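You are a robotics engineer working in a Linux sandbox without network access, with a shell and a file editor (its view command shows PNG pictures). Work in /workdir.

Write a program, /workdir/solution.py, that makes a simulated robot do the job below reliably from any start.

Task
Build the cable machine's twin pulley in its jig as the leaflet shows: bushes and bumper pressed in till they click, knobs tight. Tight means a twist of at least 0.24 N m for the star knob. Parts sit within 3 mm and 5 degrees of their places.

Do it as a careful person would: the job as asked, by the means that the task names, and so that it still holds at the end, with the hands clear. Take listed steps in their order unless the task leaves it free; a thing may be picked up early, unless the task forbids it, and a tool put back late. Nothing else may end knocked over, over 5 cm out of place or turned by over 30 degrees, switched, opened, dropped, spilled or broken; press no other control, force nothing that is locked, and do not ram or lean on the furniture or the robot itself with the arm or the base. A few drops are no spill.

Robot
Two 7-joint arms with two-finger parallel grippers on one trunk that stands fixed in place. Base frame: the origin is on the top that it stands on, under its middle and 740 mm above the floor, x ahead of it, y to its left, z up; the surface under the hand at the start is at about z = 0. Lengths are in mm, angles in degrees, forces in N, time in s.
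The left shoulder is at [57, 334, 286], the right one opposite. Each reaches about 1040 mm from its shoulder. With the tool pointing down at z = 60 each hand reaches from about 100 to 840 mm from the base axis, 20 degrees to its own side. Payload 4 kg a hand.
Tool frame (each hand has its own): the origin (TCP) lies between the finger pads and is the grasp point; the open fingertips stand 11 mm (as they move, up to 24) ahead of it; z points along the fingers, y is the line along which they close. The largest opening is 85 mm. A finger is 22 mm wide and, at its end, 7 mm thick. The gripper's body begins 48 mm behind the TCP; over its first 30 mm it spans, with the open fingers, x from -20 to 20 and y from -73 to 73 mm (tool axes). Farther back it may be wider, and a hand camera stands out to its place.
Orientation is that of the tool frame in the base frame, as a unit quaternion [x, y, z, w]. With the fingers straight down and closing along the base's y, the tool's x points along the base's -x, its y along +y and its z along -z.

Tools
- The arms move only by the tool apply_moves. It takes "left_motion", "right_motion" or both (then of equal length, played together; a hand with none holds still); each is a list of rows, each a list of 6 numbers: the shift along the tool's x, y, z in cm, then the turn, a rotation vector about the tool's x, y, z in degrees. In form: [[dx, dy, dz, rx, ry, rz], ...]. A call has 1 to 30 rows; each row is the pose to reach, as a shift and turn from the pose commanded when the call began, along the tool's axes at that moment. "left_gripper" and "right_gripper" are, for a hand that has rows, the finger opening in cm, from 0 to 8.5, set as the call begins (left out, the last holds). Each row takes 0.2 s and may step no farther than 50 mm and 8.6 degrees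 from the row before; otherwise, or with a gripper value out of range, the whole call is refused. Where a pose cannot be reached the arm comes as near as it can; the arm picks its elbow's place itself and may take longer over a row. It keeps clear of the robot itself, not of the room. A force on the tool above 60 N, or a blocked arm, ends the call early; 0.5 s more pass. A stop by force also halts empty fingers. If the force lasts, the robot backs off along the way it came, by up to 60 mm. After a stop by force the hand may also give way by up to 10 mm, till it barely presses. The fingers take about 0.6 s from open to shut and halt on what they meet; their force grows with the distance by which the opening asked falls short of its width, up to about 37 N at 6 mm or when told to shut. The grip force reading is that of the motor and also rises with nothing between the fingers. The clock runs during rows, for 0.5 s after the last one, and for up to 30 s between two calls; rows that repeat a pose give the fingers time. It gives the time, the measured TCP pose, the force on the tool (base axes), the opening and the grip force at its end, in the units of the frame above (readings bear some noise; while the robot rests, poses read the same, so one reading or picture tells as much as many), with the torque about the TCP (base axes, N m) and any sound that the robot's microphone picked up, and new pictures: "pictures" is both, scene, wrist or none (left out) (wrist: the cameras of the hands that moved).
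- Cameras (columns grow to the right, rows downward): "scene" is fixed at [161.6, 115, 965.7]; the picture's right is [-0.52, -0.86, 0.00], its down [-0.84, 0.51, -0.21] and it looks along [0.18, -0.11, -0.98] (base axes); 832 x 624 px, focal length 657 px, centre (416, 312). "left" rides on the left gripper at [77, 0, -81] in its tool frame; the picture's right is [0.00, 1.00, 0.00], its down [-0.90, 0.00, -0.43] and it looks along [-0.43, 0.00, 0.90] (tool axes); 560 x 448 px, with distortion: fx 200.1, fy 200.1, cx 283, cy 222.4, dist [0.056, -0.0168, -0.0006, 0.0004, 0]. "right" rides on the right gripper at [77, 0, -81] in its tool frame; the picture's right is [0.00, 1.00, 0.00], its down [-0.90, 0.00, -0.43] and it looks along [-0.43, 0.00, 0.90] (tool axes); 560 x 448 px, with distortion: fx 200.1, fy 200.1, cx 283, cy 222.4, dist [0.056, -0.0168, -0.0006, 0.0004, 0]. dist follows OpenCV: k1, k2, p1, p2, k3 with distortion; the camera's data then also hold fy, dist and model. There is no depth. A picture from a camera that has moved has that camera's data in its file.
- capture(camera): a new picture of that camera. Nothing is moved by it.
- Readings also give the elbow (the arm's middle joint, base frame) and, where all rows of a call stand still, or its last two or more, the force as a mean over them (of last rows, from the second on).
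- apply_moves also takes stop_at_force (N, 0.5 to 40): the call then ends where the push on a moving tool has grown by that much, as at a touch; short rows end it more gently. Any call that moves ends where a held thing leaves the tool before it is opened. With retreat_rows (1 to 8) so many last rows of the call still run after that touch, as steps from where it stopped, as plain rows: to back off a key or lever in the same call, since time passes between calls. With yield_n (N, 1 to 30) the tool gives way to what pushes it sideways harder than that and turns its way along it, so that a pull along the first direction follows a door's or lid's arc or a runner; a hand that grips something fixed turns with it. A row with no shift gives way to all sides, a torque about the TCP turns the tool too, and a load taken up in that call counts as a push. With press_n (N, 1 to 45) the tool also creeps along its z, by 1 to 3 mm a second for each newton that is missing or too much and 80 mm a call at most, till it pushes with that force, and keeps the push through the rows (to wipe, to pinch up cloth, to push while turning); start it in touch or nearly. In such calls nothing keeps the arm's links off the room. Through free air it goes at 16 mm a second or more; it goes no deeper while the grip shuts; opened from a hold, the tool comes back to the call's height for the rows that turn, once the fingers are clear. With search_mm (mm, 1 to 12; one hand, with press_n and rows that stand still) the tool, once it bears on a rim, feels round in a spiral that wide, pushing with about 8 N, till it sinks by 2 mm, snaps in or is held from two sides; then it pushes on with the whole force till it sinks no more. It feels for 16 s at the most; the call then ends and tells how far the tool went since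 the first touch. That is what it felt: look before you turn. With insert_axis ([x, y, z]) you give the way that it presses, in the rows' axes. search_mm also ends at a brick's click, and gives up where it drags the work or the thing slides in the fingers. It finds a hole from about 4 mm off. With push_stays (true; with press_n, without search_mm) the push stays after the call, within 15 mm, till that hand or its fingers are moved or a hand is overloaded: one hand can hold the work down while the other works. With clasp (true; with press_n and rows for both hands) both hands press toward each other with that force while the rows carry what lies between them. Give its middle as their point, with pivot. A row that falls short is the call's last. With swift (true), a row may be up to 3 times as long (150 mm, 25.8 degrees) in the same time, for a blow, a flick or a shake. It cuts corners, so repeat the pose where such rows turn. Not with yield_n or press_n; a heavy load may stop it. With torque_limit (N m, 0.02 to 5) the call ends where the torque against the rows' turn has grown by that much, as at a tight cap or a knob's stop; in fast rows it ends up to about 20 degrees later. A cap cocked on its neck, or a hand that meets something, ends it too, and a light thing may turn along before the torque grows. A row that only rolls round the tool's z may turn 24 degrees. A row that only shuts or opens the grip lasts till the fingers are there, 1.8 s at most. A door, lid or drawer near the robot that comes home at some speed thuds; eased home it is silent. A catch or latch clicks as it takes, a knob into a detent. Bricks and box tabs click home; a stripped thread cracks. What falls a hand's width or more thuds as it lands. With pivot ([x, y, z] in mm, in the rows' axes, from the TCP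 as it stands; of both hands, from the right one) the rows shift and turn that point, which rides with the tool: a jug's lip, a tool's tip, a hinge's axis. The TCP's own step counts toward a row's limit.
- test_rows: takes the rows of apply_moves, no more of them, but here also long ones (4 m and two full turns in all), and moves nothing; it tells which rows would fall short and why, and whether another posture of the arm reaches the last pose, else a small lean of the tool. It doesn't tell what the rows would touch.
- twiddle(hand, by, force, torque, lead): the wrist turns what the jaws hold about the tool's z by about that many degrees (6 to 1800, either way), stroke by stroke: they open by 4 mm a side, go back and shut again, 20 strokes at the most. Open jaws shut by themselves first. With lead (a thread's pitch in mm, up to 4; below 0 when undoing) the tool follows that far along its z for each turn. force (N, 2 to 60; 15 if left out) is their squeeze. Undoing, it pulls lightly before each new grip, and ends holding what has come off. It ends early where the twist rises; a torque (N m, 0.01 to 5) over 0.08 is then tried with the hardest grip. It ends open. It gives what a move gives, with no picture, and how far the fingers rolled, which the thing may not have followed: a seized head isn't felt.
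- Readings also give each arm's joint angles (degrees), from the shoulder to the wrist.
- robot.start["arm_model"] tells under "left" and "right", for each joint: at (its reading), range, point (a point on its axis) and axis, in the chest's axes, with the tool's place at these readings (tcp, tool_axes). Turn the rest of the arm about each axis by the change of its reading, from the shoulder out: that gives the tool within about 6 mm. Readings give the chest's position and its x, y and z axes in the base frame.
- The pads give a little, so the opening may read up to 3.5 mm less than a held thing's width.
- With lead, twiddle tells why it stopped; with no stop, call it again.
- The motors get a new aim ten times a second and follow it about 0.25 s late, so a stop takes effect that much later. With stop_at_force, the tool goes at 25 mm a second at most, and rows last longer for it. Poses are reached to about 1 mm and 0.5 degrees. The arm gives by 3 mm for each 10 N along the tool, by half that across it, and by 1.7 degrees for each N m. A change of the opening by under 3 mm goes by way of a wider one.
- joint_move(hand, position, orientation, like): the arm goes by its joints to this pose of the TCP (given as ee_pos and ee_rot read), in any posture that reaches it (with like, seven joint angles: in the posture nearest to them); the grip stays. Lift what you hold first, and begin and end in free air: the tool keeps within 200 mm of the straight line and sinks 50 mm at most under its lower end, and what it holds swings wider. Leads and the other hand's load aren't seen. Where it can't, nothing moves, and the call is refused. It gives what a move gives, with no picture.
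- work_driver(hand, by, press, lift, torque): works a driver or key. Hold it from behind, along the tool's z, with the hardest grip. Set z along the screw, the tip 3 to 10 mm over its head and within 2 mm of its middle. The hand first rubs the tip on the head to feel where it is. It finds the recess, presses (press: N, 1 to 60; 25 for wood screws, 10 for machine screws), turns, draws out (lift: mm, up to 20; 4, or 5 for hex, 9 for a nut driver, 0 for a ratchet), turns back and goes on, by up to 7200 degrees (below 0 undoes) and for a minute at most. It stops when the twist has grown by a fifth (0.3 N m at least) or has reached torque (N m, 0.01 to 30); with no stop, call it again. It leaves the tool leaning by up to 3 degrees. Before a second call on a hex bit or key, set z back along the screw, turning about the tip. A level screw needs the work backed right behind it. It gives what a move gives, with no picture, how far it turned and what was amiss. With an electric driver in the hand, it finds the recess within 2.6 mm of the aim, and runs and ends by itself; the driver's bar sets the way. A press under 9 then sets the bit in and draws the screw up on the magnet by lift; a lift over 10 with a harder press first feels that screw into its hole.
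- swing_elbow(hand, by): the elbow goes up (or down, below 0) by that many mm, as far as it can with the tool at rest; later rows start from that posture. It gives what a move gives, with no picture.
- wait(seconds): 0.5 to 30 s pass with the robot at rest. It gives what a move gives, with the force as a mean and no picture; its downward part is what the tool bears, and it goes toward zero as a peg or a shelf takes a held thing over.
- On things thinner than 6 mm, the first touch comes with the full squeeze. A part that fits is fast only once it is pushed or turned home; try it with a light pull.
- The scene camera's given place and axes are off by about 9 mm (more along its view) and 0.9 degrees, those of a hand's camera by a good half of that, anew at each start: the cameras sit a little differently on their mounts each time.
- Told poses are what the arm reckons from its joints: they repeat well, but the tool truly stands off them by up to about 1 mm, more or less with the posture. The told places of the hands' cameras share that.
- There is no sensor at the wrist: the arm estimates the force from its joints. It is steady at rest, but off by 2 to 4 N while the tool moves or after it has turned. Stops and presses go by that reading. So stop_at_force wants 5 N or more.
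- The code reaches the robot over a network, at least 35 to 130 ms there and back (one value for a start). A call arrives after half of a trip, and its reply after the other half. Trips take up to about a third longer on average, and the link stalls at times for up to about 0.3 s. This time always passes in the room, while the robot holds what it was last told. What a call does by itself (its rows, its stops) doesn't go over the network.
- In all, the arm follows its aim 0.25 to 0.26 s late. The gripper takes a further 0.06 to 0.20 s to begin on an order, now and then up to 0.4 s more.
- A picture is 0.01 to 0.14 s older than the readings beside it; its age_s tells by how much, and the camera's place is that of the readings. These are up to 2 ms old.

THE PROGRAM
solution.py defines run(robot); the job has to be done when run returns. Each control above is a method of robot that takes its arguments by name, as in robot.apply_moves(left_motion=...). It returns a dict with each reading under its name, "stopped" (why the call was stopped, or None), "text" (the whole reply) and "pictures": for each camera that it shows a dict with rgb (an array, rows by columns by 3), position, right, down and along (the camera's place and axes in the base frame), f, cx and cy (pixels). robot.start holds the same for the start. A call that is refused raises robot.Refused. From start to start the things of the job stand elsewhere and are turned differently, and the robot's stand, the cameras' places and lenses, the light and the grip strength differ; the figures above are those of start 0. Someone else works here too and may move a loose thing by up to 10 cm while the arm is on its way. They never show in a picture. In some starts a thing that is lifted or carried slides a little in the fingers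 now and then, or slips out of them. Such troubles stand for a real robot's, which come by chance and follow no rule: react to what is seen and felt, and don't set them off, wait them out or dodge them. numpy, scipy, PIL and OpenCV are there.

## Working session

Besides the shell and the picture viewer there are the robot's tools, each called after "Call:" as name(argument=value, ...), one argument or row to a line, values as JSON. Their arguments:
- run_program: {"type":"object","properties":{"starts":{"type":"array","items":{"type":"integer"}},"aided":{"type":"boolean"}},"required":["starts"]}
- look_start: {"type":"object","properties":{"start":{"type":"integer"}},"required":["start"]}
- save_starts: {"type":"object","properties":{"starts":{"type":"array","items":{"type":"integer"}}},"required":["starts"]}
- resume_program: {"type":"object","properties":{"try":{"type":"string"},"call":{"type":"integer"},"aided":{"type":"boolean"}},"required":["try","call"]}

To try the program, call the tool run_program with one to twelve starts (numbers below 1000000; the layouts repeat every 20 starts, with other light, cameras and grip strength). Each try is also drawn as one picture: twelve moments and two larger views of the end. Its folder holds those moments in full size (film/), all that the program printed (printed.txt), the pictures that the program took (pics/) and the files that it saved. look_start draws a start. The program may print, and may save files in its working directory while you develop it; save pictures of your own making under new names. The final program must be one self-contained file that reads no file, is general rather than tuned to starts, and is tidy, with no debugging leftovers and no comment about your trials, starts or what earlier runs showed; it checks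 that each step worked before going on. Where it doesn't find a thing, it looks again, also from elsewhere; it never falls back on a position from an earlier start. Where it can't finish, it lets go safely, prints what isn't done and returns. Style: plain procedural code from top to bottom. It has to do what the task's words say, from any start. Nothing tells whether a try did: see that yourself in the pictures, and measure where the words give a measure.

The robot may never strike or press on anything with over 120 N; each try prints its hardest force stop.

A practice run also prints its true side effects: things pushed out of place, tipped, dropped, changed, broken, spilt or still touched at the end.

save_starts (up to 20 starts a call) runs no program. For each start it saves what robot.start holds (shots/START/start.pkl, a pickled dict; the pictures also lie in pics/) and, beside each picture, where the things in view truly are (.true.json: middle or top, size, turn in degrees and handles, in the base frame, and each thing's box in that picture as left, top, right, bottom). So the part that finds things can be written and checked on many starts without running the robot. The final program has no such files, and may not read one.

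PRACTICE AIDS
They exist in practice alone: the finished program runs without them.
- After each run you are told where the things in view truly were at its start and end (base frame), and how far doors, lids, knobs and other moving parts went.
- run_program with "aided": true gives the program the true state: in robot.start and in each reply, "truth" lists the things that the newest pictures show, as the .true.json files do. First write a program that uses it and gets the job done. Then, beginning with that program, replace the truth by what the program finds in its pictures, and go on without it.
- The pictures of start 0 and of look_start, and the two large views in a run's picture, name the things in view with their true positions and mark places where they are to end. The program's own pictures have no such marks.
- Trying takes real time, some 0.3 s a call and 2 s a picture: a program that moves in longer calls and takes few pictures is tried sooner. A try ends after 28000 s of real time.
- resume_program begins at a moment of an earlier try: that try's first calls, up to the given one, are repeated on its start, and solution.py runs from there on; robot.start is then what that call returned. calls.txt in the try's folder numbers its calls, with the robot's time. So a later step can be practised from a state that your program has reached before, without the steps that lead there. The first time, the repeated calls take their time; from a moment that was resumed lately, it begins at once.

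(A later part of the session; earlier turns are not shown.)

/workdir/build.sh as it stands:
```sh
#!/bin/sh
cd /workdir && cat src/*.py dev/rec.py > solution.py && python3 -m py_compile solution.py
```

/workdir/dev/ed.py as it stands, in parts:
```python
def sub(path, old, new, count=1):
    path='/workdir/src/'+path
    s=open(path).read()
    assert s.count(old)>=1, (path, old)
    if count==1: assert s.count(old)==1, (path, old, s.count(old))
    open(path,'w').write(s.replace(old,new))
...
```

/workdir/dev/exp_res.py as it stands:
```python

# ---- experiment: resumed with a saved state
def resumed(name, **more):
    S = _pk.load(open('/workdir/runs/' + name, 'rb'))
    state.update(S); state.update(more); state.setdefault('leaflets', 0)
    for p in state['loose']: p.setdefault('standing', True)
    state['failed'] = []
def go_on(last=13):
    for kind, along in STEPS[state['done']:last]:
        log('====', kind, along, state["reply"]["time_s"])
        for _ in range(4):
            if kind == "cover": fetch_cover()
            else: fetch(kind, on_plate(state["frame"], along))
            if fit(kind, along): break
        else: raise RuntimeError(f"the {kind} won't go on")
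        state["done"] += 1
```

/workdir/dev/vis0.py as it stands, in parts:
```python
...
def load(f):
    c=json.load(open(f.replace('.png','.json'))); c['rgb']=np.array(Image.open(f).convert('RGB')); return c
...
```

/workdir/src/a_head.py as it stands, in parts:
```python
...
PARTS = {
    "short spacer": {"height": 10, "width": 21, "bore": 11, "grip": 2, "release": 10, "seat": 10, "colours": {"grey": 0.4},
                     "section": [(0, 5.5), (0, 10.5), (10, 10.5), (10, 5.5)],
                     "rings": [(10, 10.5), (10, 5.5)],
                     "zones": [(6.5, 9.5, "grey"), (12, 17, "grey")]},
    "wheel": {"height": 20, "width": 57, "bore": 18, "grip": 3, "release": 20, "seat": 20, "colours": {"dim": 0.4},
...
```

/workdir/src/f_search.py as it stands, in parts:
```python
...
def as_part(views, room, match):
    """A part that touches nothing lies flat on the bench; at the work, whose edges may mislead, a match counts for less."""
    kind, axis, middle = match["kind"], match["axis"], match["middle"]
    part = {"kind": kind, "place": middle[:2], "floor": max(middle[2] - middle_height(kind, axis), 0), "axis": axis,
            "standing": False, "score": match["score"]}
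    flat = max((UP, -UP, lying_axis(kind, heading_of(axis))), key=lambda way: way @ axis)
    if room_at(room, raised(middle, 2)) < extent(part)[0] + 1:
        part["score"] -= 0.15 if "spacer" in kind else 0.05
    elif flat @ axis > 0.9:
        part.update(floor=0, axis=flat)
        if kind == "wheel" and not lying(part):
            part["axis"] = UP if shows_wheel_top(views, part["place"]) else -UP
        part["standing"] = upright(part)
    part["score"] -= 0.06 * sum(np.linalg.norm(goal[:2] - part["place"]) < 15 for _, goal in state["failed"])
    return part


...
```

Call:
resume_program(
  try="023_start10",
  call=210,
  aided=true,
)

```text
start 10: the program ran to its end; ended at 363 s after 26 calls; force stops 0; side effects: none; picture: runs/024_start10/film.png
truly, at the start (base frame, mm): short spacer middle [414.0, 129.0, 5.0], turned -173.0 degrees; pulley wheel middle [490.0, 174.0, 10.0], turned -59.0 degrees; cable guard middle [246.0, -20.0, 20.0], turned -73.0 degrees; short spacer middle [444.0, -271.0, 5.0], turned -40.0 degrees; pulley wheel middle [214.0, -330.0, 10.0], turned -21.0 degrees; cable guard middle [358.0, 114.0, 20.0], turned -174.0 degrees; long spacer middle [398.0, -242.0, 20.0], turned 147.0 degrees; cover plate middle [486.0, -40.0, 15.0], turned -90.0 degrees; brass bush middle [242.0, 264.0, 14.0], turned 45.0 degrees; star knob middle [377.0, 246.0, 9.0], turned 67.0 degrees; brass bush middle [393.0, -347.0, 14.0], turned -137.0 degrees; star knob middle [310.0, 121.0, 9.0], turned -157.0 degrees; rubber bumper middle [279.0, -125.0, 9.0], turned 138.0 degrees; pulley frame middle [376.0, -40.0, 38.0], turned -90.0 degrees; pulley leaflet middle [677.0, -51.0, 133.0], turned -92.0 degrees; tap lever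 middle [323.0, -410.0, 9.0], turned -90.0 degrees
truly, at the end (base frame, mm): short spacer middle [376.0, 7.0, 15.0], turned -148.0 degrees; pulley wheel middle [376.0, -85.0, 30.0], turned -67.0 degrees; cable guard middle [246.0, -20.0, 20.0], turned -73.0 degrees; short spacer middle [376.0, -85.0, 15.0], turned -46.0 degrees; pulley wheel middle [375.0, 7.0, 30.0], turned -20.0 degrees; cable guard middle [358.0, 114.0, 20.0], turned -174.0 degrees; long spacer middle [398.0, -242.0, 20.0], turned 147.0 degrees; cover plate middle [486.0, -40.0, 15.0], turned -90.0 degrees; brass bush middle [242.0, 264.0, 14.0], turned 45.0 degrees; star knob middle [377.0, 246.0, 9.0], turned 67.0 degrees; brass bush middle [376.0, -85.0, 35.0], turned -107.0 degrees; star knob middle [310.0, 121.0, 9.0], turned -157.0 degrees; rubber bumper middle [273.0, -128.0, 9.0], turned 137.0 degrees; locker ten key middle [374.0, 340.0, 6.0], turned -85.0 degrees; locker thirteen key middle [284.0, 340.0, 6.0], turned -86.0 degrees; pulley frame middle [376.0, -39.0, 38.0], turned -90.0 degrees
Not fitted: bush, bush, long spacer, guard, guard, cover, knob, knob, bumper.
```

```bash
cd /workdir; cut -c1-220 runs/024_start10/log.txt; ls dev/e3 | wc -l
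```

```text
[0] right bush -46.0
[1] ([376.0, -84.0, 30.0], [20.0, 40.0], 180, -66.0) ([376.0, -85.0, 54.0], [39.0, 68.0], 2, -127.0) [375.6 -86.2]
[15] ([376.0, -85.0, 30.0], [20.0, 40.0], 180, -67.0) ([376.0, -85.0, 35.0], [21.0, 49.0], 0, -107.0)
[21]   press -0.3 False  [-5.1, -4.9, 35.5]
[22]    STOPPED stopped in row 1 (right hand): the held thing left the tool; the commanded pose is now the measured one
[23] ([376.0, -85.0, 30.0], [20.0, 40.0], 180, -67.0) ([376.0, -85.0, 35.0], [21.0, 49.0], 0, -107.0)
114
```

```bash
cd /workdir; cat dev/jig_show.py; cat > dev/e3_show.py <<'E'
import pickle,glob,sys,os,numpy as np
np.set_printoptions(suppress=True,precision=1,linewidth=200)
rows=[]
for f in sorted(glob.glob(sys.argv[1]+'/*.pkl')):
    r=pickle.load(open(f,'rb')); p=r['part']; T=r['truth']
    d=min([np.linalg.norm(np.array(t['centre'][:2])-p['place']) for t in T],default=999)
    t=min(T,key=lambda t:np.linalg.norm(np.array(t['centre'][:2])-p['place'])) if T else None
    rows.append((os.path.basename(f)[4:-4],p['kind'],p['score'],d,p['floor'],np.degrees(np.arccos(np.clip(p['axis'][2],-1,1))),t and (t['foot_top_z'][0],t['tilt']),r['plan'],r['time']))
print('TRUE')
for r in rows:
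    if r[3]<7: print(r[0],r[1],'%.2f d%.1f fl%.0f tilt%.0f'%r[2:6],r[6],r[7],'%.0fs'%r[8])
print('FALSE >0.15')
for r in rows:
    if r[3]>=7 and r[2]>0.15: print(r[0],r[1],'%.2f d%.1f fl%.0f tilt%.0f'%r[2:6],r[6],r[7])
print(len(rows), max(r[8] for r in rows))
E
python3 dev/e3_show.py dev/e3
```

```text
import glob,pickle,numpy as np,sys,os
F={}; rows=[]
for f in sorted(glob.glob(sys.argv[1]+'/*.pkl')):
    e=pickle.load(open(f,'rb')); T=e['truth']; R=sorted([p for p in e['fine'] if p['score']>0],key=lambda p:-p['score']); k=e['kinds'][0]
    near=[p for p in R if T and np.linalg.norm(p['middle'][:2]-T['centre'][:2])<12]; far=[p for p in R if not T or np.linalg.norm(p['middle'][:2]-T['centre'][:2])>30]
    if far: F.setdefault(k,[]).append((round(far[0]['score'],2),os.path.basename(f)[9:-4]))
    if T:
        p=near[0] if near else None
        if p is None: rows.append((k,0,'%s none T%s tilt %d'%(os.path.basename(f)[9:-4],T['centre'],T['tilt']))); continue
        t=np.degrees(np.arccos(p['axis'][2])); d=p['middle']-T['centre']; dt=min(abs(t-T['tilt']),abs(180-t-T['tilt'])) if k in('wheel','guard','long spacer','short spacer') else abs(t-T['tilt'])
        bad=np.abs(d).max()>3 or dt>9 or p['score']<0.45
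        rows.append((k,p['score'],('%s z%d t%d d%s dt%d'%(os.path.basename(f)[9:-4],T['centre'][2],T['tilt'],d.round().astype(int).tolist(),dt)) if bad else None))
for k in sorted({r[0] for r in rows}|set(F)):
    print(k,'good:',sorted(round(r[1],2) for r in rows if r[0]==k and r[2] is None)); print('   false:',sorted(F.get(k,[]))[::-1][:4])
    for r in rows:
        if r[0]==k and r[2]: print('   %.2f'%r[1],r[2])Traceback (most recent call last):
  File "/workdir/dev/e3_show.py", line 6, in <module>
    d=min([np.linalg.norm(np.array(t['centre'][:2])-p['place']) for t in T],default=999)
                                   ~^^^^^^^^^^
TypeError: string indices must be integers, not 'str'
```

```bash
cd /workdir; sed -i "s/T=r\['truth'\]/T=[r['truth']] if r['truth'] else []/" dev/e3_show.py; python3 dev/e3_show.py dev/e3
```

```text
TRUE
start0_0158 wheel 0.63 d0.5 fl0 tilt0 (0.0, 0) (0, False, 58) 9s
start0_0262 bush 0.34 d1.0 fl0 tilt95 (-4.0, 97) (-30.0, False, 4) 11s
start0_0338 bush 0.38 d0.2 fl0 tilt102 (-4.0, 97) (-30.0, False, 4) 25s
start10_0131 wheel 0.58 d0.9 fl0 tilt175 (-1.0, 175) (-30.0, False, 37) 12s
start11_0210 short spacer 0.38 d0.4 fl7 tilt6 (10.0, 0) (0, True, 206) 13s
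start11_0271 short spacer 0.65 d1.5 fl0 tilt0 (0.0, 0) (0, False, 136) 2s
start11_0425 bush 0.47 d0.4 fl0 tilt80 (-8.0, 80) (-30.0, False, 4) 7s
start11_0455 bush 0.63 d0.6 fl0 tilt0 (0.0, 0) (0, False, 136) 7s
start11_0580 guard 0.48 d1.0 fl0 tilt72 (-2.0, 107) (0, True, 53) 7s
start11_0612 guard 0.62 d1.2 fl0 tilt90 (-2.0, 90) (-30.0, False, 6) 5s
start11_0644 guard 0.70 d0.6 fl0 tilt0 (0.0, 0) (0, False, 136) 6s
start11_0752 knob 0.46 d0.4 fl54 tilt89 (49.0, 90) (0, False, 8) 33s
start11_0835 knob 0.43 d1.1 fl0 tilt90 (-5.0, 90) (-30.0, False, 2) 8s
start11_0867 knob 0.60 d1.5 fl0 tilt0 (0.0, 0) (0, False, 136) 5s
start1_0185 bush 0.60 d1.5 fl0 tilt180 (0.0, 180) (-30.0, False, 50) 5s
start1_0215 bush 0.51 d1.1 fl0 tilt80 (-8.0, 80) (-30.0, False, 2) 7s
start1_0247 bush 0.65 d0.9 fl0 tilt0 (0.0, 0) (0, False, 136) 9s
start1_0322 bush 0.36 d0.8 fl0 tilt95 (0.0, 95) (-30.0, False, 4) 8s
start1_0356 bush 0.66 d1.1 fl0 tilt0 (0.0, 0) (0, False, 136) 8s
start1_0507 guard 0.56 d1.4 fl0 tilt88 (-1.0, 90) (0, True, 44) 7s
start2_0122 short spacer 0.53 d1.5 fl8 tilt7 (10.0, 0) (0, True, 76) 13s
start2_0134 short spacer 0.39 d4.6 fl5 tilt25 (10.0, 0) (0, True, 18) 12s
start2_0195 short spacer 0.60 d2.6 fl0 tilt0 (0.0, 0) (0, False, 136) 3s
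start2_0274 wheel 0.66 d1.2 fl0 tilt180 (0.0, 180) (-30.0, False, 16) 11s
start2_0420 wheel 0.60 d2.1 fl0 tilt158 (-4.0, 157) (42, False, 2) 36s
start3_0087 short spacer 0.34 d0.3 fl0 tilt90 (-4.0, 90) (-30.0, False, 4) 4s
start3_0119 short spacer 0.62 d1.1 fl0 tilt0 (0.0, 180) (0, False, 136) 2s
start4_0266 long spacer 0.38 d3.7 fl0 tilt90 (-2.0, 90) (-30.0, False, 2) 6s
start4_0298 long spacer 0.56 d1.2 fl0 tilt0 (0.0, 0) (0, False, 136) 6s
start4_0444 knob 0.47 d0.6 fl1 tilt141 (-4.0, 139) (0, True, 60) 9s
start4_0574 knob 0.59 d0.7 fl0 tilt180 (0.0, 180) (-30.0, False, 84) 5s
start4_0606 knob 0.42 d0.7 fl0 tilt90 (-5.0, 90) (0, False, 6) 6s
start4_0668 knob 0.55 d0.8 fl0 tilt0 (0.0, 0) (0, False, 136) 7s
start4_0815 knob 0.40 d1.3 fl0 tilt90 (-5.0, 90) (-30.0, False, 2) 7s
start4_0851 knob 0.54 d1.2 fl0 tilt0 (0.0, 0) (0, False, 136) 9s
start4_1075 bumper 0.41 d1.1 fl55 tilt7 (53.0, 5) (0, False, 58) 12s
start4_1136 bumper 0.66 d0.4 fl0 tilt0 (0.0, 0) (0, False, 136) 2s
start5_0117 short spacer 0.55 d0.8 fl9 tilt7 (10.0, 0) (0, True, 152) 10s
start5_0192 short spacer 0.58 d0.7 fl0 tilt0 (0.0, 0) (0, False, 136) 4s
start5_0446 long spacer 0.43 d1.1 fl10 tilt0 (10.0, 0) (0, False, 56) 10s
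start5_0533 long spacer 0.52 d0.7 fl0 tilt0 (0.0, 0) (0, False, 136) 7s
start5_0652 guard 0.50 d2.1 fl1 tilt90 (-2.0, 90) (0, True, 8) 8s
start6_0268 bush 0.54 d1.3 fl17 tilt2 (17.0, 0) (0, False, 136) 20s
start6_0278 bush 0.35 d2.8 fl14 tilt13 (17.0, 0) (0, False, 136) 18s
start6_0309 bush 0.62 d1.3 fl0 tilt0 (0.0, 0) (0, False, 136) 7s
start6_0383 bush 0.38 d0.6 fl0 tilt78 (-7.0, 80) (-30.0, False, 2) 9s
start6_0416 bush 0.44 d1.5 fl0 tilt80 (-7.0, 80) (0, False, 6) 5s
start6_0448 bush 0.63 d1.8 fl0 tilt0 (0.0, 0) (0, False, 136) 6s
start6_0746 knob 0.33 d3.5 fl0 tilt90 (-5.0, 90) (0, False, 4) 8s
start6_0779 knob 0.56 d0.9 fl0 tilt0 (0.0, 0) (0, False, 136) 6s
start6_1149 bumper 0.57 d0.8 fl12 tilt2 (12.0, 0) (0, False, 136) 10s
start7_0292 long spacer 0.23 d1.5 fl0 tilt103 (-2.0, 99) None 6s
start7_0324 long spacer 0.53 d1.3 fl0 tilt0 (0.0, 0) (0, False, 136) 5s
start7_0569 guard 0.50 d1.2 fl17 tilt91 (14.0, 90) (0, False, 4) 11s
start7_0600 guard 0.57 d0.8 fl0 tilt90 (-3.0, 90) (-30.0, False, 6) 6s
start7_0632 guard 0.68 d1.1 fl0 tilt0 (0.0, 180) (0, False, 136) 6s
start7_0834 guard 0.57 d1.6 fl16 tilt92 (14.0, 90) (0, True, 408) 14s
start7_0844 guard 0.53 d1.6 fl17 tilt92 (14.0, 90) (0, False, 6) 11s
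start7_0885 guard 0.66 d0.4 fl0 tilt90 (-3.0, 90) (-30.0, False, 4) 6s
start7_0914 guard 0.72 d1.0 fl0 tilt0 (0.0, 0) (0, False, 68) 7s
start7_1317 knob 0.59 d0.8 fl0 tilt0 (0.0, 0) (0, False, 84) 5s
FALSE >0.15
start11_0190 short spacer 0.22 d999.0 fl45 tilt65 None None
start11_0200 short spacer 0.20 d999.0 fl0 tilt59 None None
start11_0220 short spacer 0.15 d999.0 fl12 tilt81 None None
start11_0230 short spacer 0.19 d999.0 fl10 tilt77 None None
start11_0240 short spacer 0.22 d999.0 fl12 tilt101 None None
start11_0772 knob 0.25 d999.0 fl28 tilt90 None None
start2_0112 short spacer 0.22 d999.0 fl6 tilt88 None None
start2_0144 short spacer 0.16 d999.0 fl31 tilt49 None None
start2_0264 wheel 0.65 d999.0 fl0 tilt180 None (-30.0, False, 16)
start2_0364 wheel 0.16 d999.0 fl10 tilt99 None None
start2_0376 wheel 0.24 d999.0 fl0 tilt90 None None
start2_0388 wheel 0.36 d999.0 fl41 tilt106 None (0, False, 8)
start2_0398 wheel 0.30 d999.0 fl7 tilt106 None (0, True, 415)
start2_0410 wheel 0.36 d999.0 fl43 tilt106 None (0, False, 8)
start2_0430 wheel 0.28 d999.0 fl3 tilt76 None (0, False, 4)
start2_0440 wheel 0.25 d999.0 fl7 tilt74 None (15, False, 20)
start2_0472 wheel 0.24 d999.0 fl0 tilt90 None None
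start2_0601 wheel 0.22 d999.0 fl0 tilt90 None None
start2_0613 wheel 0.33 d999.0 fl0 tilt90 None (20, True, 6)
start2_0623 wheel 0.17 d999.0 fl0 tilt90 None None
start2_0633 wheel 0.29 d999.0 fl0 tilt90 None (0, True, 253)
start2_1309 wheel 0.28 d999.0 fl0 tilt90 None None
start3_0191 short spacer 0.23 d999.0 fl16 tilt75 None None
start4_0464 knob 0.22 d999.0 fl31 tilt111 None None
start4_0484 knob 0.23 d999.0 fl56 tilt93 None None
start5_0107 short spacer 0.24 d77.3 fl9 tilt80 (10.0, 0) None
start5_0129 short spacer 0.20 d999.0 fl9 tilt91 None None
start5_0139 short spacer 0.22 d999.0 fl14 tilt79 None None
start5_0149 short spacer 0.18 d999.0 fl12 tilt83 None None
start5_0161 short spacer 0.16 d999.0 fl13 tilt79 None None
start5_0470 long spacer 0.16 d999.0 fl0 tilt72 None None
start5_0480 long spacer 0.22 d999.0 fl9 tilt54 None None
start5_0502 long spacer 0.23 d999.0 fl0 tilt0 None None
start8_0137 wheel 0.21 d999.0 fl13 tilt169 None None
start8_0149 wheel 0.22 d999.0 fl0 tilt136 None None
start8_0236 wheel 0.36 d999.0 fl56 tilt106 None (0, False, 8)
start8_0246 wheel 0.31 d999.0 fl8 tilt104 None (15, False, 12)
start8_0256 wheel 0.29 d999.0 fl44 tilt102 None (0, False, 8)
start8_0268 wheel 0.25 d999.0 fl2 tilt77 None None
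start8_0290 wheel 0.31 d999.0 fl8 tilt79 None (0, False, 4)
114 38.395251989364624
```

```bash
cd /workdir; python3 - <<'E'
exec(open('/workdir/dev/ed.py').read())
sub('src/f_search.py','''0.15 if "spacer" in kind else 0.05''','''0.15 if set(PARTS[kind]["colours"]) <= {"grey", "dim"} else 0.05''')
E
grep -n '0.15 if' src/f_search.py; cat dev/ed.py; ./build.sh
```

```text
97:        part["score"] -= 0.15 if "spacer" in kind else 0.05
def sub(path, old, new, count=1):
    path='/workdir/src/'+path
    s=open(path).read()
    assert s.count(old)>=1, (path, old)
    if count==1: assert s.count(old)==1, (path, old, s.count(old))
    open(path,'w').write(s.replace(old,new))
def swap(path, first, following, new):
    """replaces from 'first' up to 'following' (None: the end)"""
    path='/workdir/src/'+path
    s=open(path).read()
    a=s.index(first); b=s.index(following,a+1) if following else len(s)
    open(path,'w').write(s[:a]+new+s[b:])Traceback (most recent call last):
  File "<stdin>", line 2, in <module>
  File "<string>", line 3, in sub
FileNotFoundError: [Errno 2] No such file or directory: '/workdir/src/src/f_search.py'
```

```bash
cd /workdir; python3 - <<'E'
exec(open('/workdir/dev/ed.py').read())
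sub('f_search.py','''0.15 if "spacer" in kind else 0.05''','''0.15 if set(PARTS[kind]["colours"]) <= {"grey", "dim"} else 0.05''')
E
grep -n '0.15 if' src/f_search.py; ./build.sh
```

```text
97:        part["score"] -= 0.15 if set(PARTS[kind]["colours"]) <= {"grey", "dim"} else 0.05
```

Call:
run_program(
  starts=[30,31,32,33,34,35,36,37,38,39,47,49],
)

```text
start 30: the program ran to its end; ended at 1000 s after 547 calls; force stops 0; side effects: none; picture: runs/025_start30/film.png
truly, at the start (base frame, mm): short spacer middle [414.0, 129.0, 5.0], turned -173.0 degrees; pulley wheel middle [490.0, 174.0, 10.0], turned -59.0 degrees; cable guard middle [246.0, -20.0, 20.0], turned -73.0 degrees; short spacer middle [444.0, -272.0, 5.0], turned -40.0 degrees; pulley wheel middle [214.0, -330.0, 10.0], turned -21.0 degrees; cable guard middle [358.0, 113.0, 20.0], turned -174.0 degrees; long spacer middle [398.0, -242.0, 20.0], turned 147.0 degrees; cover plate middle [486.0, -40.0, 15.0], turned -90.0 degrees; brass bush middle [242.0, 264.0, 14.0], turned 45.0 degrees; star knob middle [377.0, 246.0, 9.0], turned 67.0 degrees; brass bush middle [392.0, -347.0, 14.0], turned -137.0 degrees; star knob middle [310.0, 121.0, 9.0], turned -157.0 degrees; rubber bumper middle [279.0, -125.0, 9.0], turned 138.0 degrees; pulley frame middle [376.0, -40.0, 38.0], turned -90.0 degrees; pulley leaflet middle [677.0, -52.0, 133.0], turned -92.0 degrees; locker eight key middle [464.0, 340.0, 6.0], turned -92.0 degrees
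truly, at the end (base frame, mm): pulley wheel middle [376.0, -86.0, 30.0], turned -60.0 degrees; cable guard middle [375.0, -131.0, 29.0], turned -72.0 degrees; pulley wheel middle [376.0, 6.0, 30.0], turned -20.0 degrees; cable guard middle [376.0, 51.0, 29.0], turned 133.0 degrees; cover plate middle [376.0, -40.0, 51.0], turned -91.0 degrees; star knob middle [376.0, 6.0, 63.0], turned 25.0 degrees; star knob middle [376.0, -86.0, 63.0], turned 161.0 degrees; rubber bumper middle [376.0, -40.0, 64.0], turned 134.0 degrees; locker ten key middle [374.0, 340.0, 6.0], turned -85.0 degrees; locker thirteen key middle [284.0, 340.0, 6.0], turned -86.0 degrees; locker eight key middle [464.0, 340.0, 6.0], turned -92.0 degrees; pulley frame middle [376.0, -40.0, 38.0], turned -90.0 degrees; tap lever middle [323.0, -410.0, 9.0], turned -90.0 degrees; locker five key middle [374.0, 405.0, 6.0], turned -97.0 degrees; tap bonnet middle [246.0, -410.0, 21.0], turned -90.0 degrees; locker six key middle [464.0, 404.0, 6.0], turned -100.0 degrees

start 31: the program ran to its end; ended at 1162 s after 578 calls; force stops 0; side effects: none; picture: runs/025_start31/film.png
truly, at the start (base frame, mm): short spacer middle [544.0, 79.0, 5.0], turned -20.0 degrees; pulley wheel middle [153.0, 238.0, 10.0], turned 23.0 degrees; cable guard middle [254.0, 29.0, 20.0], turned -166.0 degrees; short spacer middle [317.0, -255.0, 5.0], turned 44.0 degrees; pulley wheel middle [157.0, -10.0, 10.0], turned 19.0 degrees; cable guard middle [455.0, -214.0, 20.0], turned -40.0 degrees; long spacer middle [333.0, -153.0, 20.0], turned -114.0 degrees; cover plate middle [486.0, 60.0, 15.0], turned -90.0 degrees; brass bush middle [511.0, 297.0, 14.0], turned -72.0 degrees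; star knob middle [270.0, 247.0, 9.0], turned -80.0 degrees; brass bush middle [270.0, -195.0, 14.0], turned 53.0 degrees; star knob middle [276.0, -71.0, 9.0], turned -123.0 degrees; rubber bumper middle [292.0, 73.0, 9.0], turned 136.0 degrees; locker eight key middle [464.0, 440.0, 6.0], turned -92.0 degrees; tap lever middle [323.0, -310.0, 9.0], turned -90.0 degrees; locker ten key middle [374.0, 440.0, 6.0], turned -85.0 degrees
truly, at the end (base frame, mm): pulley wheel middle [376.0, 107.0, 30.0], turned 51.0 degrees; cable guard middle [376.0, -31.0, 29.0], turned -169.0 degrees; pulley wheel middle [376.0, 14.0, 30.0], turned 38.0 degrees; cover plate middle [376.0, 61.0, 51.0], turned -90.0 degrees; star knob middle [376.0, 106.0, 63.0], turned -126.0 degrees; star knob middle [376.0, 14.0, 63.0], turned -158.0 degrees; rubber bumper middle [376.0, 60.0, 64.0], turned 156.0 degrees; tap lever middle [323.0, -310.0, 9.0], turned -90.0 degrees; tap bonnet middle [246.0, -310.0, 21.0], turned -90.0 degrees; worn valve middle [406.0, -370.0, 24.0], turned -90.0 degrees; valve spring middle [326.0, -370.0, 11.0], turned -90.0 degrees; pulley frame middle [376.0, 60.0, 38.0], turned -90.0 degrees; new valve middle [246.0, -370.0, 24.0], turned -90.0 degrees; tap leaflet middle [565.0, -460.0, 133.0], turned -90.0 degrees; locker ten key middle [374.0, 440.0, 6.0], turned -85.0 degrees; locker thirteen key middle [284.0, 440.0, 6.0], turned -86.0 degrees

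start 32: the program ran to its end; ended at 1237 s after 687 calls; force stops 0; side effects: none; picture: runs/025_start32/film.png
truly, at the start (base frame, mm): short spacer middle [460.0, 143.0, 5.0], turned 93.0 degrees; pulley wheel middle [322.0, 143.0, 10.0], turned -59.0 degrees; cable guard middle [237.0, 221.0, 20.0], turned -61.0 degrees; short spacer middle [229.0, -199.0, 5.0], turned 14.0 degrees; pulley wheel middle [127.0, -3.0, 10.0], turned -145.0 degrees; cable guard middle [75.0, -237.0, 20.0], turned -157.0 degrees; long spacer middle [379.0, -18.0, 20.0], turned 52.0 degrees; cover plate middle [436.0, -90.0, 15.0], turned -90.0 degrees; brass bush middle [95.0, 74.0, 14.0], turned 106.0 degrees; star knob middle [221.0, -20.0, 9.0], turned 25.0 degrees; brass bush middle [157.0, -160.0, 14.0], turned -156.0 degrees; star knob middle [476.0, -338.0, 9.0], turned 145.0 degrees; rubber bumper middle [239.0, 173.0, 9.0], turned -51.0 degrees; pulley leaflet middle [627.0, -59.0, 133.0], turned -89.0 degrees; locker eight key middle [414.0, 290.0, 6.0], turned -92.0 degrees; locker six key middle [414.0, 355.0, 6.0], turned -100.0 degrees
truly, at the end (base frame, mm): pulley wheel middle [327.0, -43.0, 30.0], turned -60.0 degrees; cable guard middle [326.0, 2.0, 29.0], turned -49.0 degrees; pulley wheel middle [326.0, -135.0, 30.0], turned 161.0 degrees; cable guard middle [326.0, -181.0, 29.0], turned -138.0 degrees; long spacer middle [326.0, -89.0, 29.0], turned 107.0 degrees; cover plate middle [326.0, -89.0, 51.0], turned -90.0 degrees; brass bush middle [327.0, -43.0, 35.0], turned 40.0 degrees; star knob middle [326.0, -135.0, 63.0], turned -11.0 degrees; brass bush middle [326.0, -135.0, 35.0], turned 154.0 degrees; star knob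 middle [326.0, -43.0, 63.0], turned 87.0 degrees; rubber bumper middle [326.0, -89.0, 64.0], turned -44.0 degrees; locker ten key middle [324.0, 290.0, 6.0], turned -85.0 degrees; pulley frame middle [326.0, -89.0, 38.0], turned -90.0 degrees; locker five key middle [324.0, 355.0, 6.0], turned -97.0 degrees; locker six key middle [414.0, 355.0, 6.0], turned -100.0 degrees; locker one key middle [234.0, 356.0, 6.0], turned -79.0 degrees

start 33: the program ran to its end; ended at 1043 s after 556 calls; force stops 0; side effects: none; picture: runs/025_start33/film.png
truly, at the start (base frame, mm): short spacer middle [304.0, 197.0, 5.0], turned 21.0 degrees; pulley wheel middle [395.0, 304.0, 10.0], turned 1.0 degrees; cable guard middle [342.0, 382.0, 20.0], turned 15.0 degrees; short spacer middle [146.0, -176.0, 5.0], turned 77.0 degrees; pulley wheel middle [266.0, -210.0, 10.0], turned -31.0 degrees; cable guard middle [127.0, -20.0, 20.0], turned -137.0 degrees; long spacer middle [300.0, -65.0, 20.0], turned -73.0 degrees; cover plate middle [486.0, 60.0, 15.0], turned -90.0 degrees; brass bush middle [552.0, 321.0, 14.0], turned 175.0 degrees; star knob middle [291.0, 116.0, 9.0], turned -21.0 degrees; brass bush middle [419.0, -232.0, 14.0], turned -93.0 degrees; star knob middle [281.0, 341.0, 9.0], turned -145.0 degrees; rubber bumper middle [279.0, 26.0, 9.0], turned 102.0 degrees; tap lever middle [323.0, -310.0, 9.0], turned -90.0 degrees; worn valve middle [406.0, -370.0, 24.0], turned -90.0 degrees; locker eight key middle [464.0, 440.0, 6.0], turned -92.0 degrees
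truly, at the end (base frame, mm): pulley wheel middle [376.0, 106.0, 30.0], turned 5.0 degrees; cable guard middle [376.0, 151.0, 29.0], turned 17.0 degrees; pulley wheel middle [376.0, 14.0, 30.0], turned -31.0 degrees; cable guard middle [375.0, -31.0, 29.0], turned 177.0 degrees; long spacer middle [376.0, 60.0, 29.0], turned -74.0 degrees; cover plate middle [377.0, 59.0, 51.0], turned -90.0 degrees; star knob middle [376.0, 14.0, 63.0], turned -14.0 degrees; star knob middle [376.0, 106.0, 63.0], turned 172.0 degrees; rubber bumper middle [376.0, 60.0, 64.0], turned 105.0 degrees; tap lever middle [323.0, -310.0, 9.0], turned -90.0 degrees; tap bonnet middle [246.0, -310.0, 21.0], turned -90.0 degrees; worn valve middle [406.0, -370.0, 24.0], turned -90.0 degrees; valve spring middle [326.0, -370.0, 11.0], turned -90.0 degrees; pulley frame middle [376.0, 60.0, 38.0], turned -90.0 degrees; new valve middle [246.0, -370.0, 24.0], turned -90.0 degrees; tap leaflet middle [565.0, -460.0, 133.0], turned -90.0 degrees

start 34: the program ran to its end; ended at 1074 s after 601 calls; force stops 0; side effects: none; picture: runs/025_start34/film.png
truly, at the start (base frame, mm): short spacer middle [268.0, -111.0, 5.0], turned 107.0 degrees; pulley wheel middle [259.0, 264.0, 10.0], turned 49.0 degrees; cable guard middle [165.0, 177.0, 20.0], turned -45.0 degrees; short spacer middle [238.0, -60.0, 5.0], turned 29.0 degrees; pulley wheel middle [275.0, 35.0, 10.0], turned -176.0 degrees; cable guard middle [331.0, -299.0, 20.0], turned -27.0 degrees; long spacer middle [404.0, 260.0, 20.0], turned 119.0 degrees; cover plate middle [486.0, -40.0, 15.0], turned -90.0 degrees; brass bush middle [447.0, 190.0, 14.0], turned -74.0 degrees; star knob middle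 [267.0, -181.0, 9.0], turned 11.0 degrees; brass bush middle [481.0, -299.0, 14.0], turned -178.0 degrees; star knob middle [378.0, 150.0, 9.0], turned 147.0 degrees; rubber bumper middle [69.0, -156.0, 9.0], turned 60.0 degrees; pulley frame middle [376.0, -40.0, 38.0], turned -90.0 degrees; pulley leaflet middle [652.0, 24.0, 133.0], turned -94.0 degrees; tap lever middle [323.0, -410.0, 9.0], turned -90.0 degrees
truly, at the end (base frame, mm): pulley wheel middle [376.0, 6.0, 30.0], turned 53.0 degrees; pulley wheel middle [376.0, -86.0, 30.0], turned -174.0 degrees; cable guard middle [376.0, -131.0, 29.0], turned -28.0 degrees; cover plate middle [376.0, -40.0, 51.0], turned -90.0 degrees; star knob middle [376.0, -86.0, 63.0], turned -24.0 degrees; star knob middle [376.0, 6.0, 63.0], turned 105.0 degrees; rubber bumper middle [376.0, -40.0, 64.0], turned -16.0 degrees; locker ten key middle [374.0, 340.0, 6.0], turned -85.0 degrees; locker thirteen key middle [284.0, 340.0, 6.0], turned -86.0 degrees; pulley frame middle [376.0, -40.0, 38.0], turned -90.0 degrees; locker eight key middle [464.0, 340.0, 6.0], turned -92.0 degrees; tap lever middle [323.0, -410.0, 9.0], turned -90.0 degrees; locker five key middle [374.0, 405.0, 6.0], turned -97.0 degrees; locker one key middle [284.0, 406.0, 6.0], turned -79.0 degrees; tap bonnet middle [246.0, -410.0, 21.0], turned -90.0 degrees; locker six key middle [464.0, 405.0, 6.0], turned -100.0 degrees

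start 35: the program ran to its end; ended at 1177 s after 632 calls; force stops 0; side effects: none; picture: runs/025_start35/film.png
truly, at the start (base frame, mm): short spacer middle [332.0, 167.0, 5.0], turned -5.0 degrees; pulley wheel middle [200.0, 241.0, 10.0], turned 149.0 degrees; cable guard middle [396.0, 250.0, 20.0], turned 17.0 degrees; short spacer middle [177.0, -5.0, 5.0], turned 51.0 degrees; pulley wheel middle [201.0, -262.0, 10.0], turned -52.0 degrees; cable guard middle [132.0, -254.0, 20.0], turned -52.0 degrees; long spacer middle [62.0, 73.0, 20.0], turned -129.0 degrees; cover plate middle [386.0, -40.0, 15.0], turned -90.0 degrees; brass bush middle [273.0, 161.0, 14.0], turned -176.0 degrees; star knob middle [150.0, 140.0, 9.0], turned -144.0 degrees; brass bush middle [128.0, 20.0, 14.0], turned -120.0 degrees; star knob middle [312.0, -273.0, 9.0], turned -76.0 degrees; rubber bumper middle [317.0, -402.0, 9.0], turned -48.0 degrees; pulley leaflet middle [531.0, -96.0, 133.0], turned -89.0 degrees; pulley frame middle [276.0, -40.0, 38.0], turned -90.0 degrees; locker eight key middle [364.0, 340.0, 6.0], turned -92.0 degrees
truly, at the end (base frame, mm): pulley wheel middle [276.0, 6.0, 30.0], turned 172.0 degrees; pulley wheel middle [276.0, -86.0, 30.0], turned -76.0 degrees; cover plate middle [276.0, -39.0, 51.0], turned -90.0 degrees; star knob middle [276.0, 6.0, 63.0], turned -165.0 degrees; star knob middle [276.0, -86.0, 63.0], turned -114.0 degrees; rubber bumper middle [276.0, -40.0, 64.0], turned -92.0 degrees; pulley leaflet middle [531.0, -96.0, 133.0], turned -89.0 degrees; locker eight key middle [364.0, 340.0, 6.0], turned -92.0 degrees; locker ten key middle [274.0, 340.0, 6.0], turned -85.0 degrees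; pulley frame middle [276.0, -40.0, 38.0], turned -90.0 degrees; tap lever middle [223.0, -410.0, 9.0], turned -90.0 degrees; worn valve middle [306.0, -470.0, 24.0], turned -90.0 degrees; tap bonnet middle [146.0, -410.0, 21.0], turned -90.0 degrees

start 36: the program ran to its end; ended at 1235 s after 628 calls; force stops 0; side effects: none; picture: runs/025_start36/film.png
truly, at the start (base frame, mm): short spacer middle [307.0, 268.0, 5.0], turned -5.0 degrees; pulley wheel middle [221.0, -12.0, 10.0], turned 151.0 degrees; cable guard middle [543.0, -65.0, 20.0], turned 133.0 degrees; short spacer middle [469.0, -157.0, 5.0], turned -68.0 degrees; pulley wheel middle [84.0, -123.0, 10.0], turned -1.0 degrees; cable guard middle [256.0, -294.0, 20.0], turned 90.0 degrees; long spacer middle [373.0, 204.0, 20.0], turned 147.0 degrees; cover plate middle [486.0, 10.0, 15.0], turned -90.0 degrees; brass bush middle [189.0, 242.0, 14.0], turned -27.0 degrees; star knob middle [226.0, -90.0, 9.0], turned -19.0 degrees; brass bush middle [207.0, 109.0, 14.0], turned 0.0 degrees; star knob middle [362.0, -180.0, 9.0], turned -26.0 degrees; rubber bumper middle [250.0, -148.0, 9.0], turned -173.0 degrees; pulley frame middle [376.0, 10.0, 38.0], turned -90.0 degrees; pulley leaflet middle [674.0, 43.0, 133.0], turned -89.0 degrees; tap lever middle [323.0, -360.0, 9.0], turned -90.0 degrees
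truly, at the end (base frame, mm): pulley wheel middle [376.0, -36.0, 30.0], turned 158.0 degrees; cable guard middle [376.0, -81.0, 29.0], turned 44.0 degrees; pulley wheel middle [376.0, 56.0, 30.0], turned -26.0 degrees; cover plate middle [376.0, 10.0, 51.0], turned -90.0 degrees; star knob middle [376.0, 56.0, 63.0], turned -67.0 degrees; star knob middle [376.0, -36.0, 63.0], turned -65.0 degrees; rubber bumper middle [376.0, 10.0, 64.0], turned -171.0 degrees; tap lever middle [323.0, -360.0, 9.0], turned -90.0 degrees; tap bonnet middle [246.0, -360.0, 21.0], turned -90.0 degrees; locker ten key middle [374.0, 390.0, 6.0], turned -85.0 degrees; locker thirteen key middle [284.0, 390.0, 6.0], turned -86.0 degrees; worn valve middle [406.0, -420.0, 24.0], turned -90.0 degrees; valve spring middle [326.0, -420.0, 11.0], turned -90.0 degrees; pulley frame middle [376.0, 10.0, 38.0], turned -90.0 degrees; locker eight key middle [464.0, 390.0, 6.0], turned -92.0 degrees; new valve middle [246.0, -420.0, 24.0], turned -90.0 degrees

start 37: the program ran to its end; ended at 1079 s after 548 calls; force stops 0; side effects: none; picture: runs/025_start37/film.png
truly, at the start (base frame, mm): short spacer middle [260.0, 12.0, 5.0], turned 64.0 degrees; pulley wheel middle [196.0, 364.0, 10.0], turned 129.0 degrees; cable guard middle [418.0, 193.0, 20.0], turned -41.0 degrees; short spacer middle [270.0, -159.0, 5.0], turned 120.0 degrees; pulley wheel middle [492.0, -162.0, 10.0], turned -168.0 degrees; cable guard middle [166.0, 45.0, 20.0], turned 22.0 degrees; long spacer middle [135.0, 111.0, 20.0], turned -159.0 degrees; cover plate middle [486.0, 60.0, 15.0], turned -90.0 degrees; brass bush middle [262.0, 158.0, 14.0], turned 52.0 degrees; star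 knob middle [301.0, 96.0, 9.0], turned 87.0 degrees; brass bush middle [313.0, -84.0, 14.0], turned -145.0 degrees; star knob middle [77.0, 168.0, 9.0], turned 28.0 degrees; rubber bumper middle [230.0, -105.0, 9.0], turned 74.0 degrees; pulley frame middle [376.0, 60.0, 38.0], turned -90.0 degrees; pulley leaflet middle [665.0, 178.0, 133.0], turned -85.0 degrees; tap lever middle [323.0, -310.0, 9.0], turned -90.0 degrees
truly, at the end (base frame, mm): pulley wheel middle [376.0, 106.0, 30.0], turned 125.0 degrees; cable guard middle [376.0, 151.0, 29.0], turned -40.0 degrees; pulley wheel middle [375.0, 14.0, 30.0], turned 149.0 degrees; cable guard middle [376.0, -30.0, 29.0], turned 22.0 degrees; long spacer middle [376.0, 60.0, 29.0], turned -124.0 degrees; cover plate middle [376.0, 60.0, 51.0], turned -90.0 degrees; star knob middle [376.0, 14.0, 63.0], turned 114.0 degrees; star knob middle [376.0, 106.0, 63.0], turned 49.0 degrees; rubber bumper middle [376.0, 60.0, 64.0], turned 73.0 degrees; tap lever middle [323.0, -310.0, 9.0], turned -90.0 degrees; tap bonnet middle [246.0, -310.0, 21.0], turned -90.0 degrees; worn valve middle [406.0, -370.0, 24.0], turned -90.0 degrees; valve spring middle [326.0, -370.0, 11.0], turned -90.0 degrees; pulley frame middle [376.0, 60.0, 38.0], turned -90.0 degrees; new valve middle [246.0, -370.0, 24.0], turned -90.0 degrees; pulley leaflet middle [665.0, 178.0, 133.0], turned -85.0 degrees

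start 38: the program ran to its end; ended at 537 s after 362 calls; force stops 0; side effects: none; picture: runs/025_start38/film.png
truly, at the start (base frame, mm): short spacer middle [271.0, 206.0, 5.0], turned 109.0 degrees; pulley wheel middle [242.0, 282.0, 10.0], turned 45.0 degrees; cable guard middle [184.0, 106.0, 20.0], turned 51.0 degrees; short spacer middle [128.0, -63.0, 5.0], turned 109.0 degrees; pulley wheel middle [183.0, -165.0, 10.0], turned 165.0 degrees; cable guard middle [355.0, -155.0, 20.0], turned -162.0 degrees; long spacer middle [182.0, -37.0, 20.0], turned 124.0 degrees; cover plate middle [386.0, 10.0, 15.0], turned -90.0 degrees; brass bush middle [341.0, 162.0, 14.0], turned -143.0 degrees; star knob middle [11.0, -87.0, 9.0], turned -144.0 degrees; brass bush middle [170.0, -313.0, 14.0], turned -88.0 degrees; star knob middle [149.0, 15.0, 9.0], turned -159.0 degrees; rubber bumper middle [312.0, -225.0, 9.0], turned 103.0 degrees; pulley leaflet middle [553.0, 64.0, 133.0], turned -89.0 degrees; pulley frame middle [276.0, 10.0, 38.0], turned -90.0 degrees; tap leaflet middle [465.0, -510.0, 133.0], turned -90.0 degrees
truly, at the end (base frame, mm): pulley wheel middle [276.0, 56.0, 30.0], turned 48.0 degrees; cable guard middle [275.0, 101.0, 30.0], turned 54.0 degrees; pulley wheel middle [276.0, -36.0, 30.0], turned 122.0 degrees; cover plate middle [275.0, 10.0, 52.0], turned -90.0 degrees; star knob middle [11.0, -87.0, 9.0], turned -144.0 degrees; star knob middle [149.0, 15.0, 9.0], turned -159.0 degrees; rubber bumper middle [312.0, -225.0, 9.0], turned 103.0 degrees; pulley leaflet middle [553.0, 64.0, 133.0], turned -89.0 degrees; locker eight key middle [364.0, 390.0, 6.0], turned -92.0 degrees; tap lever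 middle [223.0, -360.0, 9.0], turned -90.0 degrees; locker ten key middle [274.0, 390.0, 6.0], turned -85.0 degrees; worn valve middle [306.0, -420.0, 24.0], turned -90.0 degrees; tap leaflet middle [465.0, -510.0, 133.0], turned -90.0 degrees; pulley frame middle [276.0, 10.0, 38.0], turned -90.0 degrees; locker six key middle [364.0, 455.0, 6.0], turned -100.0 degrees; valve spring middle [226.0, -420.0, 11.0], turned -90.0 degrees
Stopped: a knob is nowhere to be seen.
Not fitted: knob, knob, bumper.

start 39: the program ran to its end; ended at 1292 s after 692 calls; force stops 0; side effects: none; picture: runs/025_start39/film.png
truly, at the start (base frame, mm): short spacer middle [516.0, 155.0, 5.0], turned -176.0 degrees; pulley wheel middle [283.0, 203.0, 10.0], turned -90.0 degrees; cable guard middle [261.0, 128.0, 20.0], turned -74.0 degrees; short spacer middle [216.0, 189.0, 5.0], turned -99.0 degrees; pulley wheel middle [405.0, -233.0, 10.0], turned -109.0 degrees; cable guard middle [277.0, -266.0, 20.0], turned 130.0 degrees; long spacer middle [148.0, -16.0, 20.0], turned 104.0 degrees; cover plate middle [486.0, 10.0, 15.0], turned -90.0 degrees; brass bush middle [208.0, 84.0, 14.0], turned -23.0 degrees; star knob middle [428.0, 175.0, 9.0], turned 2.0 degrees; brass bush middle [201.0, -227.0, 14.0], turned -165.0 degrees; star knob middle [225.0, -81.0, 9.0], turned 20.0 degrees; rubber bumper middle [191.0, 23.0, 9.0], turned -164.0 degrees; pulley leaflet middle [662.0, -58.0, 133.0], turned -93.0 degrees; pulley frame middle [376.0, 10.0, 38.0], turned -90.0 degrees; locker eight key middle [464.0, 390.0, 6.0], turned -92.0 degrees
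truly, at the end (base frame, mm): pulley wheel middle [377.0, 56.0, 30.0], turned -89.0 degrees; cable guard middle [377.0, 101.0, 29.0], turned 7.0 degrees; pulley wheel middle [376.0, -36.0, 30.0], turned -105.0 degrees; cover plate middle [376.0, 10.0, 51.0], turned -90.0 degrees; star knob middle [376.0, 56.0, 63.0], turned -42.0 degrees; star knob middle [376.0, -36.0, 63.0], turned -16.0 degrees; rubber bumper middle [376.0, 10.0, 64.0], turned -166.0 degrees; tap lever middle [323.0, -360.0, 9.0], turned -90.0 degrees; tap bonnet middle [246.0, -360.0, 21.0], turned -90.0 degrees; locker ten key middle [374.0, 390.0, 6.0], turned -85.0 degrees; locker thirteen key middle [284.0, 390.0, 6.0], turned -86.0 degrees; worn valve middle [406.0, -420.0, 24.0], turned -90.0 degrees; valve spring middle [326.0, -420.0, 11.0], turned -90.0 degrees; pulley frame middle [376.0, 10.0, 38.0], turned -90.0 degrees; locker eight key middle [464.0, 390.0, 6.0], turned -92.0 degrees; new valve middle [246.0, -420.0, 24.0], turned -90.0 degrees

start 47: the program ran to its end; ended at 1152 s after 601 calls; force stops 0; side effects: none; picture: runs/025_start47/film.png
truly, at the start (base frame, mm): short spacer middle [249.0, 161.0, 5.0], turned 140.0 degrees; pulley wheel middle [425.0, 131.0, 10.0], turned 130.0 degrees; cable guard middle [89.0, -10.0, 20.0], turned -56.0 degrees; short spacer middle [433.0, -126.0, 5.0], turned 99.0 degrees; pulley wheel middle [146.0, -417.0, 10.0], turned 118.0 degrees; cable guard middle [406.0, -341.0, 20.0], turned 118.0 degrees; long spacer middle [426.0, -181.0, 20.0], turned 101.0 degrees; cover plate middle [486.0, -140.0, 15.0], turned -90.0 degrees; brass bush middle [331.0, 87.0, 14.0], turned 87.0 degrees; star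 knob middle [463.0, 44.0, 9.0], turned -56.0 degrees; brass bush middle [252.0, -322.0, 14.0], turned -88.0 degrees; star knob middle [427.0, -418.0, 9.0], turned 44.0 degrees; rubber bumper middle [304.0, -308.0, 9.0], turned 83.0 degrees; tap lever middle [323.0, -510.0, 9.0], turned -90.0 degrees; pulley frame middle [376.0, -140.0, 38.0], turned -90.0 degrees; worn valve middle [406.0, -570.0, 24.0], turned -90.0 degrees
truly, at the end (base frame, mm): pulley wheel middle [376.0, -186.0, 30.0], turned 139.0 degrees; cable guard middle [376.0, -50.0, 29.0], turned -63.0 degrees; pulley wheel middle [376.0, -94.0, 30.0], turned 29.0 degrees; cover plate middle [376.0, -140.0, 51.0], turned -90.0 degrees; star knob middle [376.0, -94.0, 63.0], turned -98.0 degrees; star knob middle [376.0, -186.0, 63.0], turned -2.0 degrees; rubber bumper middle [376.0, -140.0, 64.0], turned 80.0 degrees; locker ten key middle [374.0, 240.0, 6.0], turned -85.0 degrees; pulley frame middle [376.0, -140.0, 38.0], turned -90.0 degrees; locker thirteen key middle [284.0, 240.0, 6.0], turned -86.0 degrees; locker eight key middle [464.0, 240.0, 6.0], turned -92.0 degrees; locker six key middle [464.0, 304.0, 6.0], turned -100.0 degrees; pulley leaflet middle [660.0, -125.0, 133.0], turned -95.0 degrees

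start 49: the program ran to its end; ended at 244 s after 133 calls; force stops 0; side effects: none; picture: runs/025_start49/film.png
truly, at the start (base frame, mm): short spacer middle [398.0, 14.0, 5.0], turned 117.0 degrees; pulley wheel middle [323.0, 119.0, 10.0], turned 130.0 degrees; cable guard middle [191.0, -57.0, 20.0], turned -15.0 degrees; short spacer middle [103.0, -38.0, 5.0], turned -111.0 degrees; pulley wheel middle [383.0, -283.0, 10.0], turned -61.0 degrees; cable guard middle [198.0, -362.0, 20.0], turned 61.0 degrees; long spacer middle [335.0, 50.0, 20.0], turned 100.0 degrees; cover plate middle [386.0, -90.0, 15.0], turned -90.0 degrees; brass bush middle [61.0, 75.0, 14.0], turned -170.0 degrees; star knob middle [408.0, 84.0, 9.0], turned -117.0 degrees; brass bush middle [224.0, -252.0, 14.0], turned 171.0 degrees; star knob middle [109.0, -153.0, 9.0], turned -130.0 degrees; rubber bumper middle [250.0, -340.0, 9.0], turned 123.0 degrees; pulley leaflet middle [555.0, -66.0, 133.0], turned -91.0 degrees; locker eight key middle [364.0, 290.0, 6.0], turned -92.0 degrees; tap leaflet middle [465.0, -610.0, 133.0], turned -90.0 degrees
truly, at the end (base frame, mm): short spacer middle [398.0, 14.0, 5.0], turned 117.0 degrees; pulley wheel middle [323.0, 119.0, 10.0], turned 130.0 degrees; cable guard middle [191.0, -57.0, 20.0], turned -15.0 degrees; short spacer middle [276.0, -136.0, 15.0], turned -143.0 degrees; pulley wheel middle [383.0, -283.0, 10.0], turned -61.0 degrees; cable guard middle [198.0, -362.0, 20.0], turned 61.0 degrees; long spacer middle [335.0, 50.0, 20.0], turned 100.0 degrees; cover plate middle [386.0, -90.0, 15.0], turned -90.0 degrees; brass bush middle [61.0, 75.0, 14.0], turned -170.0 degrees; star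 knob middle [408.0, 84.0, 9.0], turned -117.0 degrees; brass bush middle [224.0, -252.0, 14.0], turned 171.0 degrees; star knob middle [109.0, -153.0, 9.0], turned -130.0 degrees; rubber bumper middle [250.0, -340.0, 9.0], turned 123.0 degrees; pulley leaflet middle [555.0, -66.0, 133.0], turned -91.0 degrees; locker six key middle [364.0, 355.0, 6.0], turned -100.0 degrees; pulley frame middle [276.0, -90.0, 38.0], turned -90.0 degrees
Stopped: no way to reach the short spacer.
Not fitted: short spacer, wheel, wheel, bush, bush, long spacer, guard, guard, cover, knob, knob, bumper.
```

```bash
cd /workdir; cut -c1-260 runs/025_start49/log.txt; echo; grep -E 'stock|survey|CLOSE' runs/025_start38/log.txt | cut -c1-400; grep -c LOST runs/025_*/log.txt
```

```text
[31] calib left [-3.5 -1.1 -0.4 -0.5  0.2 -0.1] [276.8 -91.6  90.1] [276.7 -92.1  90.1] 0.91 [387.2 -91.7  90.1] [ 0.4 -0.1  1. ]
[40] calib right [  5.    1.1 -10.7  -0.5   0.2  -0. ] [276.7 -88.9  90.1] [276.7 -88.3  90. ] 0.88 [386.9 -88.6  90.1] [0.7 0.4 0.5]
[40] stock ['short spacer'] [('bush', [225.0, -252.0]), ('knob', [110.0, -153.0]), ('guard', [198.0, -362.0]), ('knob', [408.0, 84.0]), ('bush', [62.0, 73.0]), ('guard', [192.0, -57.0]), ('bumper', [250.0, -339.0]), ('wheel', [322.0, 118.0]), ('wheel', [382.0,
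[40] ==== short spacer -46.0 68.9
[55] survey ['short spacer'] [[104.0, -39.0]]
[71] survey ['short spacer'] [[105.0, -39.0], [144.0, -524.0]]
[84] CLOSE 3 [ 144.  -523.9] 0 0 {'kind': 'short spacer', 'place': array([ 145.6, -517.7]), 'floor': 0, 'axis': array([0., 0., 1.]), 'standing': np.True_, 'score': 0.39617550626714176}
[88] plan left [106.2 -43.5  28.9 123.1 -25. ] 37.0 2
[90] look short spacer [103.5 -39.4] [103.5 -41.2] 0.53
[94] closed 22.0 [106.5 -45.5  29.5 123.  -25. ] [ 7.7  0.  28.9] None
[96] put down [186.3  58.8  29.4  93.5 -25. ] 3
[102]   bears [-0.1 -0.2 -0.3  0.   0.2]
[107] plan left [186.   64.   26.5  93.5   0. ] 37.0 2
[109] look short spacer [186.  64.] [185.   63.8] 0.87
[116] closed 22.0 [184.7  63.7  26.8  93.6   0.2] [-0.2 -0.  26.8] None
[120]   slide 0.0 0.5260731 0.5260731 [ 276.8 -138.6  118.9   90.2   -0.1] [-0.2 -0.  26.8] None
[125]   lower 10.7  [  0.3  -0.3 -68.3   0.   -0.2] 22.0
[129]   seen 0.51402706 None
[130] after True
[130] ==== short spacer 46.0 233.8

[40] stock ['knob'] [('bush', [170.0, -314.0]), ('knob', [148.0, 14.0]), ('short spacer', [270.0, 206.0]), ('long spacer', [182.0, -38.0]), ('bush', [340.0, 161.0]), ('guard', [183.0, 106.0]), ('guard', [354.0, -155.0]), ('wheel', [183.0, -166.0]), ('bumper', [310.0, -226.0]), ('wheel', [242.0, 281.0]), ('short spacer', [129.0, -65.0])]
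[342] survey ['knob'] [[148.0, 14.0]]
[358] survey ['knob'] [[148.0, 14.0]]
runs/025_start30/log.txt:0
runs/025_start31/log.txt:1
runs/025_start32/log.txt:1
runs/025_start33/log.txt:1
runs/025_start34/log.txt:0
runs/025_start35/log.txt:0
runs/025_start36/log.txt:1
runs/025_start37/log.txt:0
runs/025_start38/log.txt:0
runs/025_start39/log.txt:1
runs/025_start47/log.txt:0
runs/025_start49/log.txt:0
```

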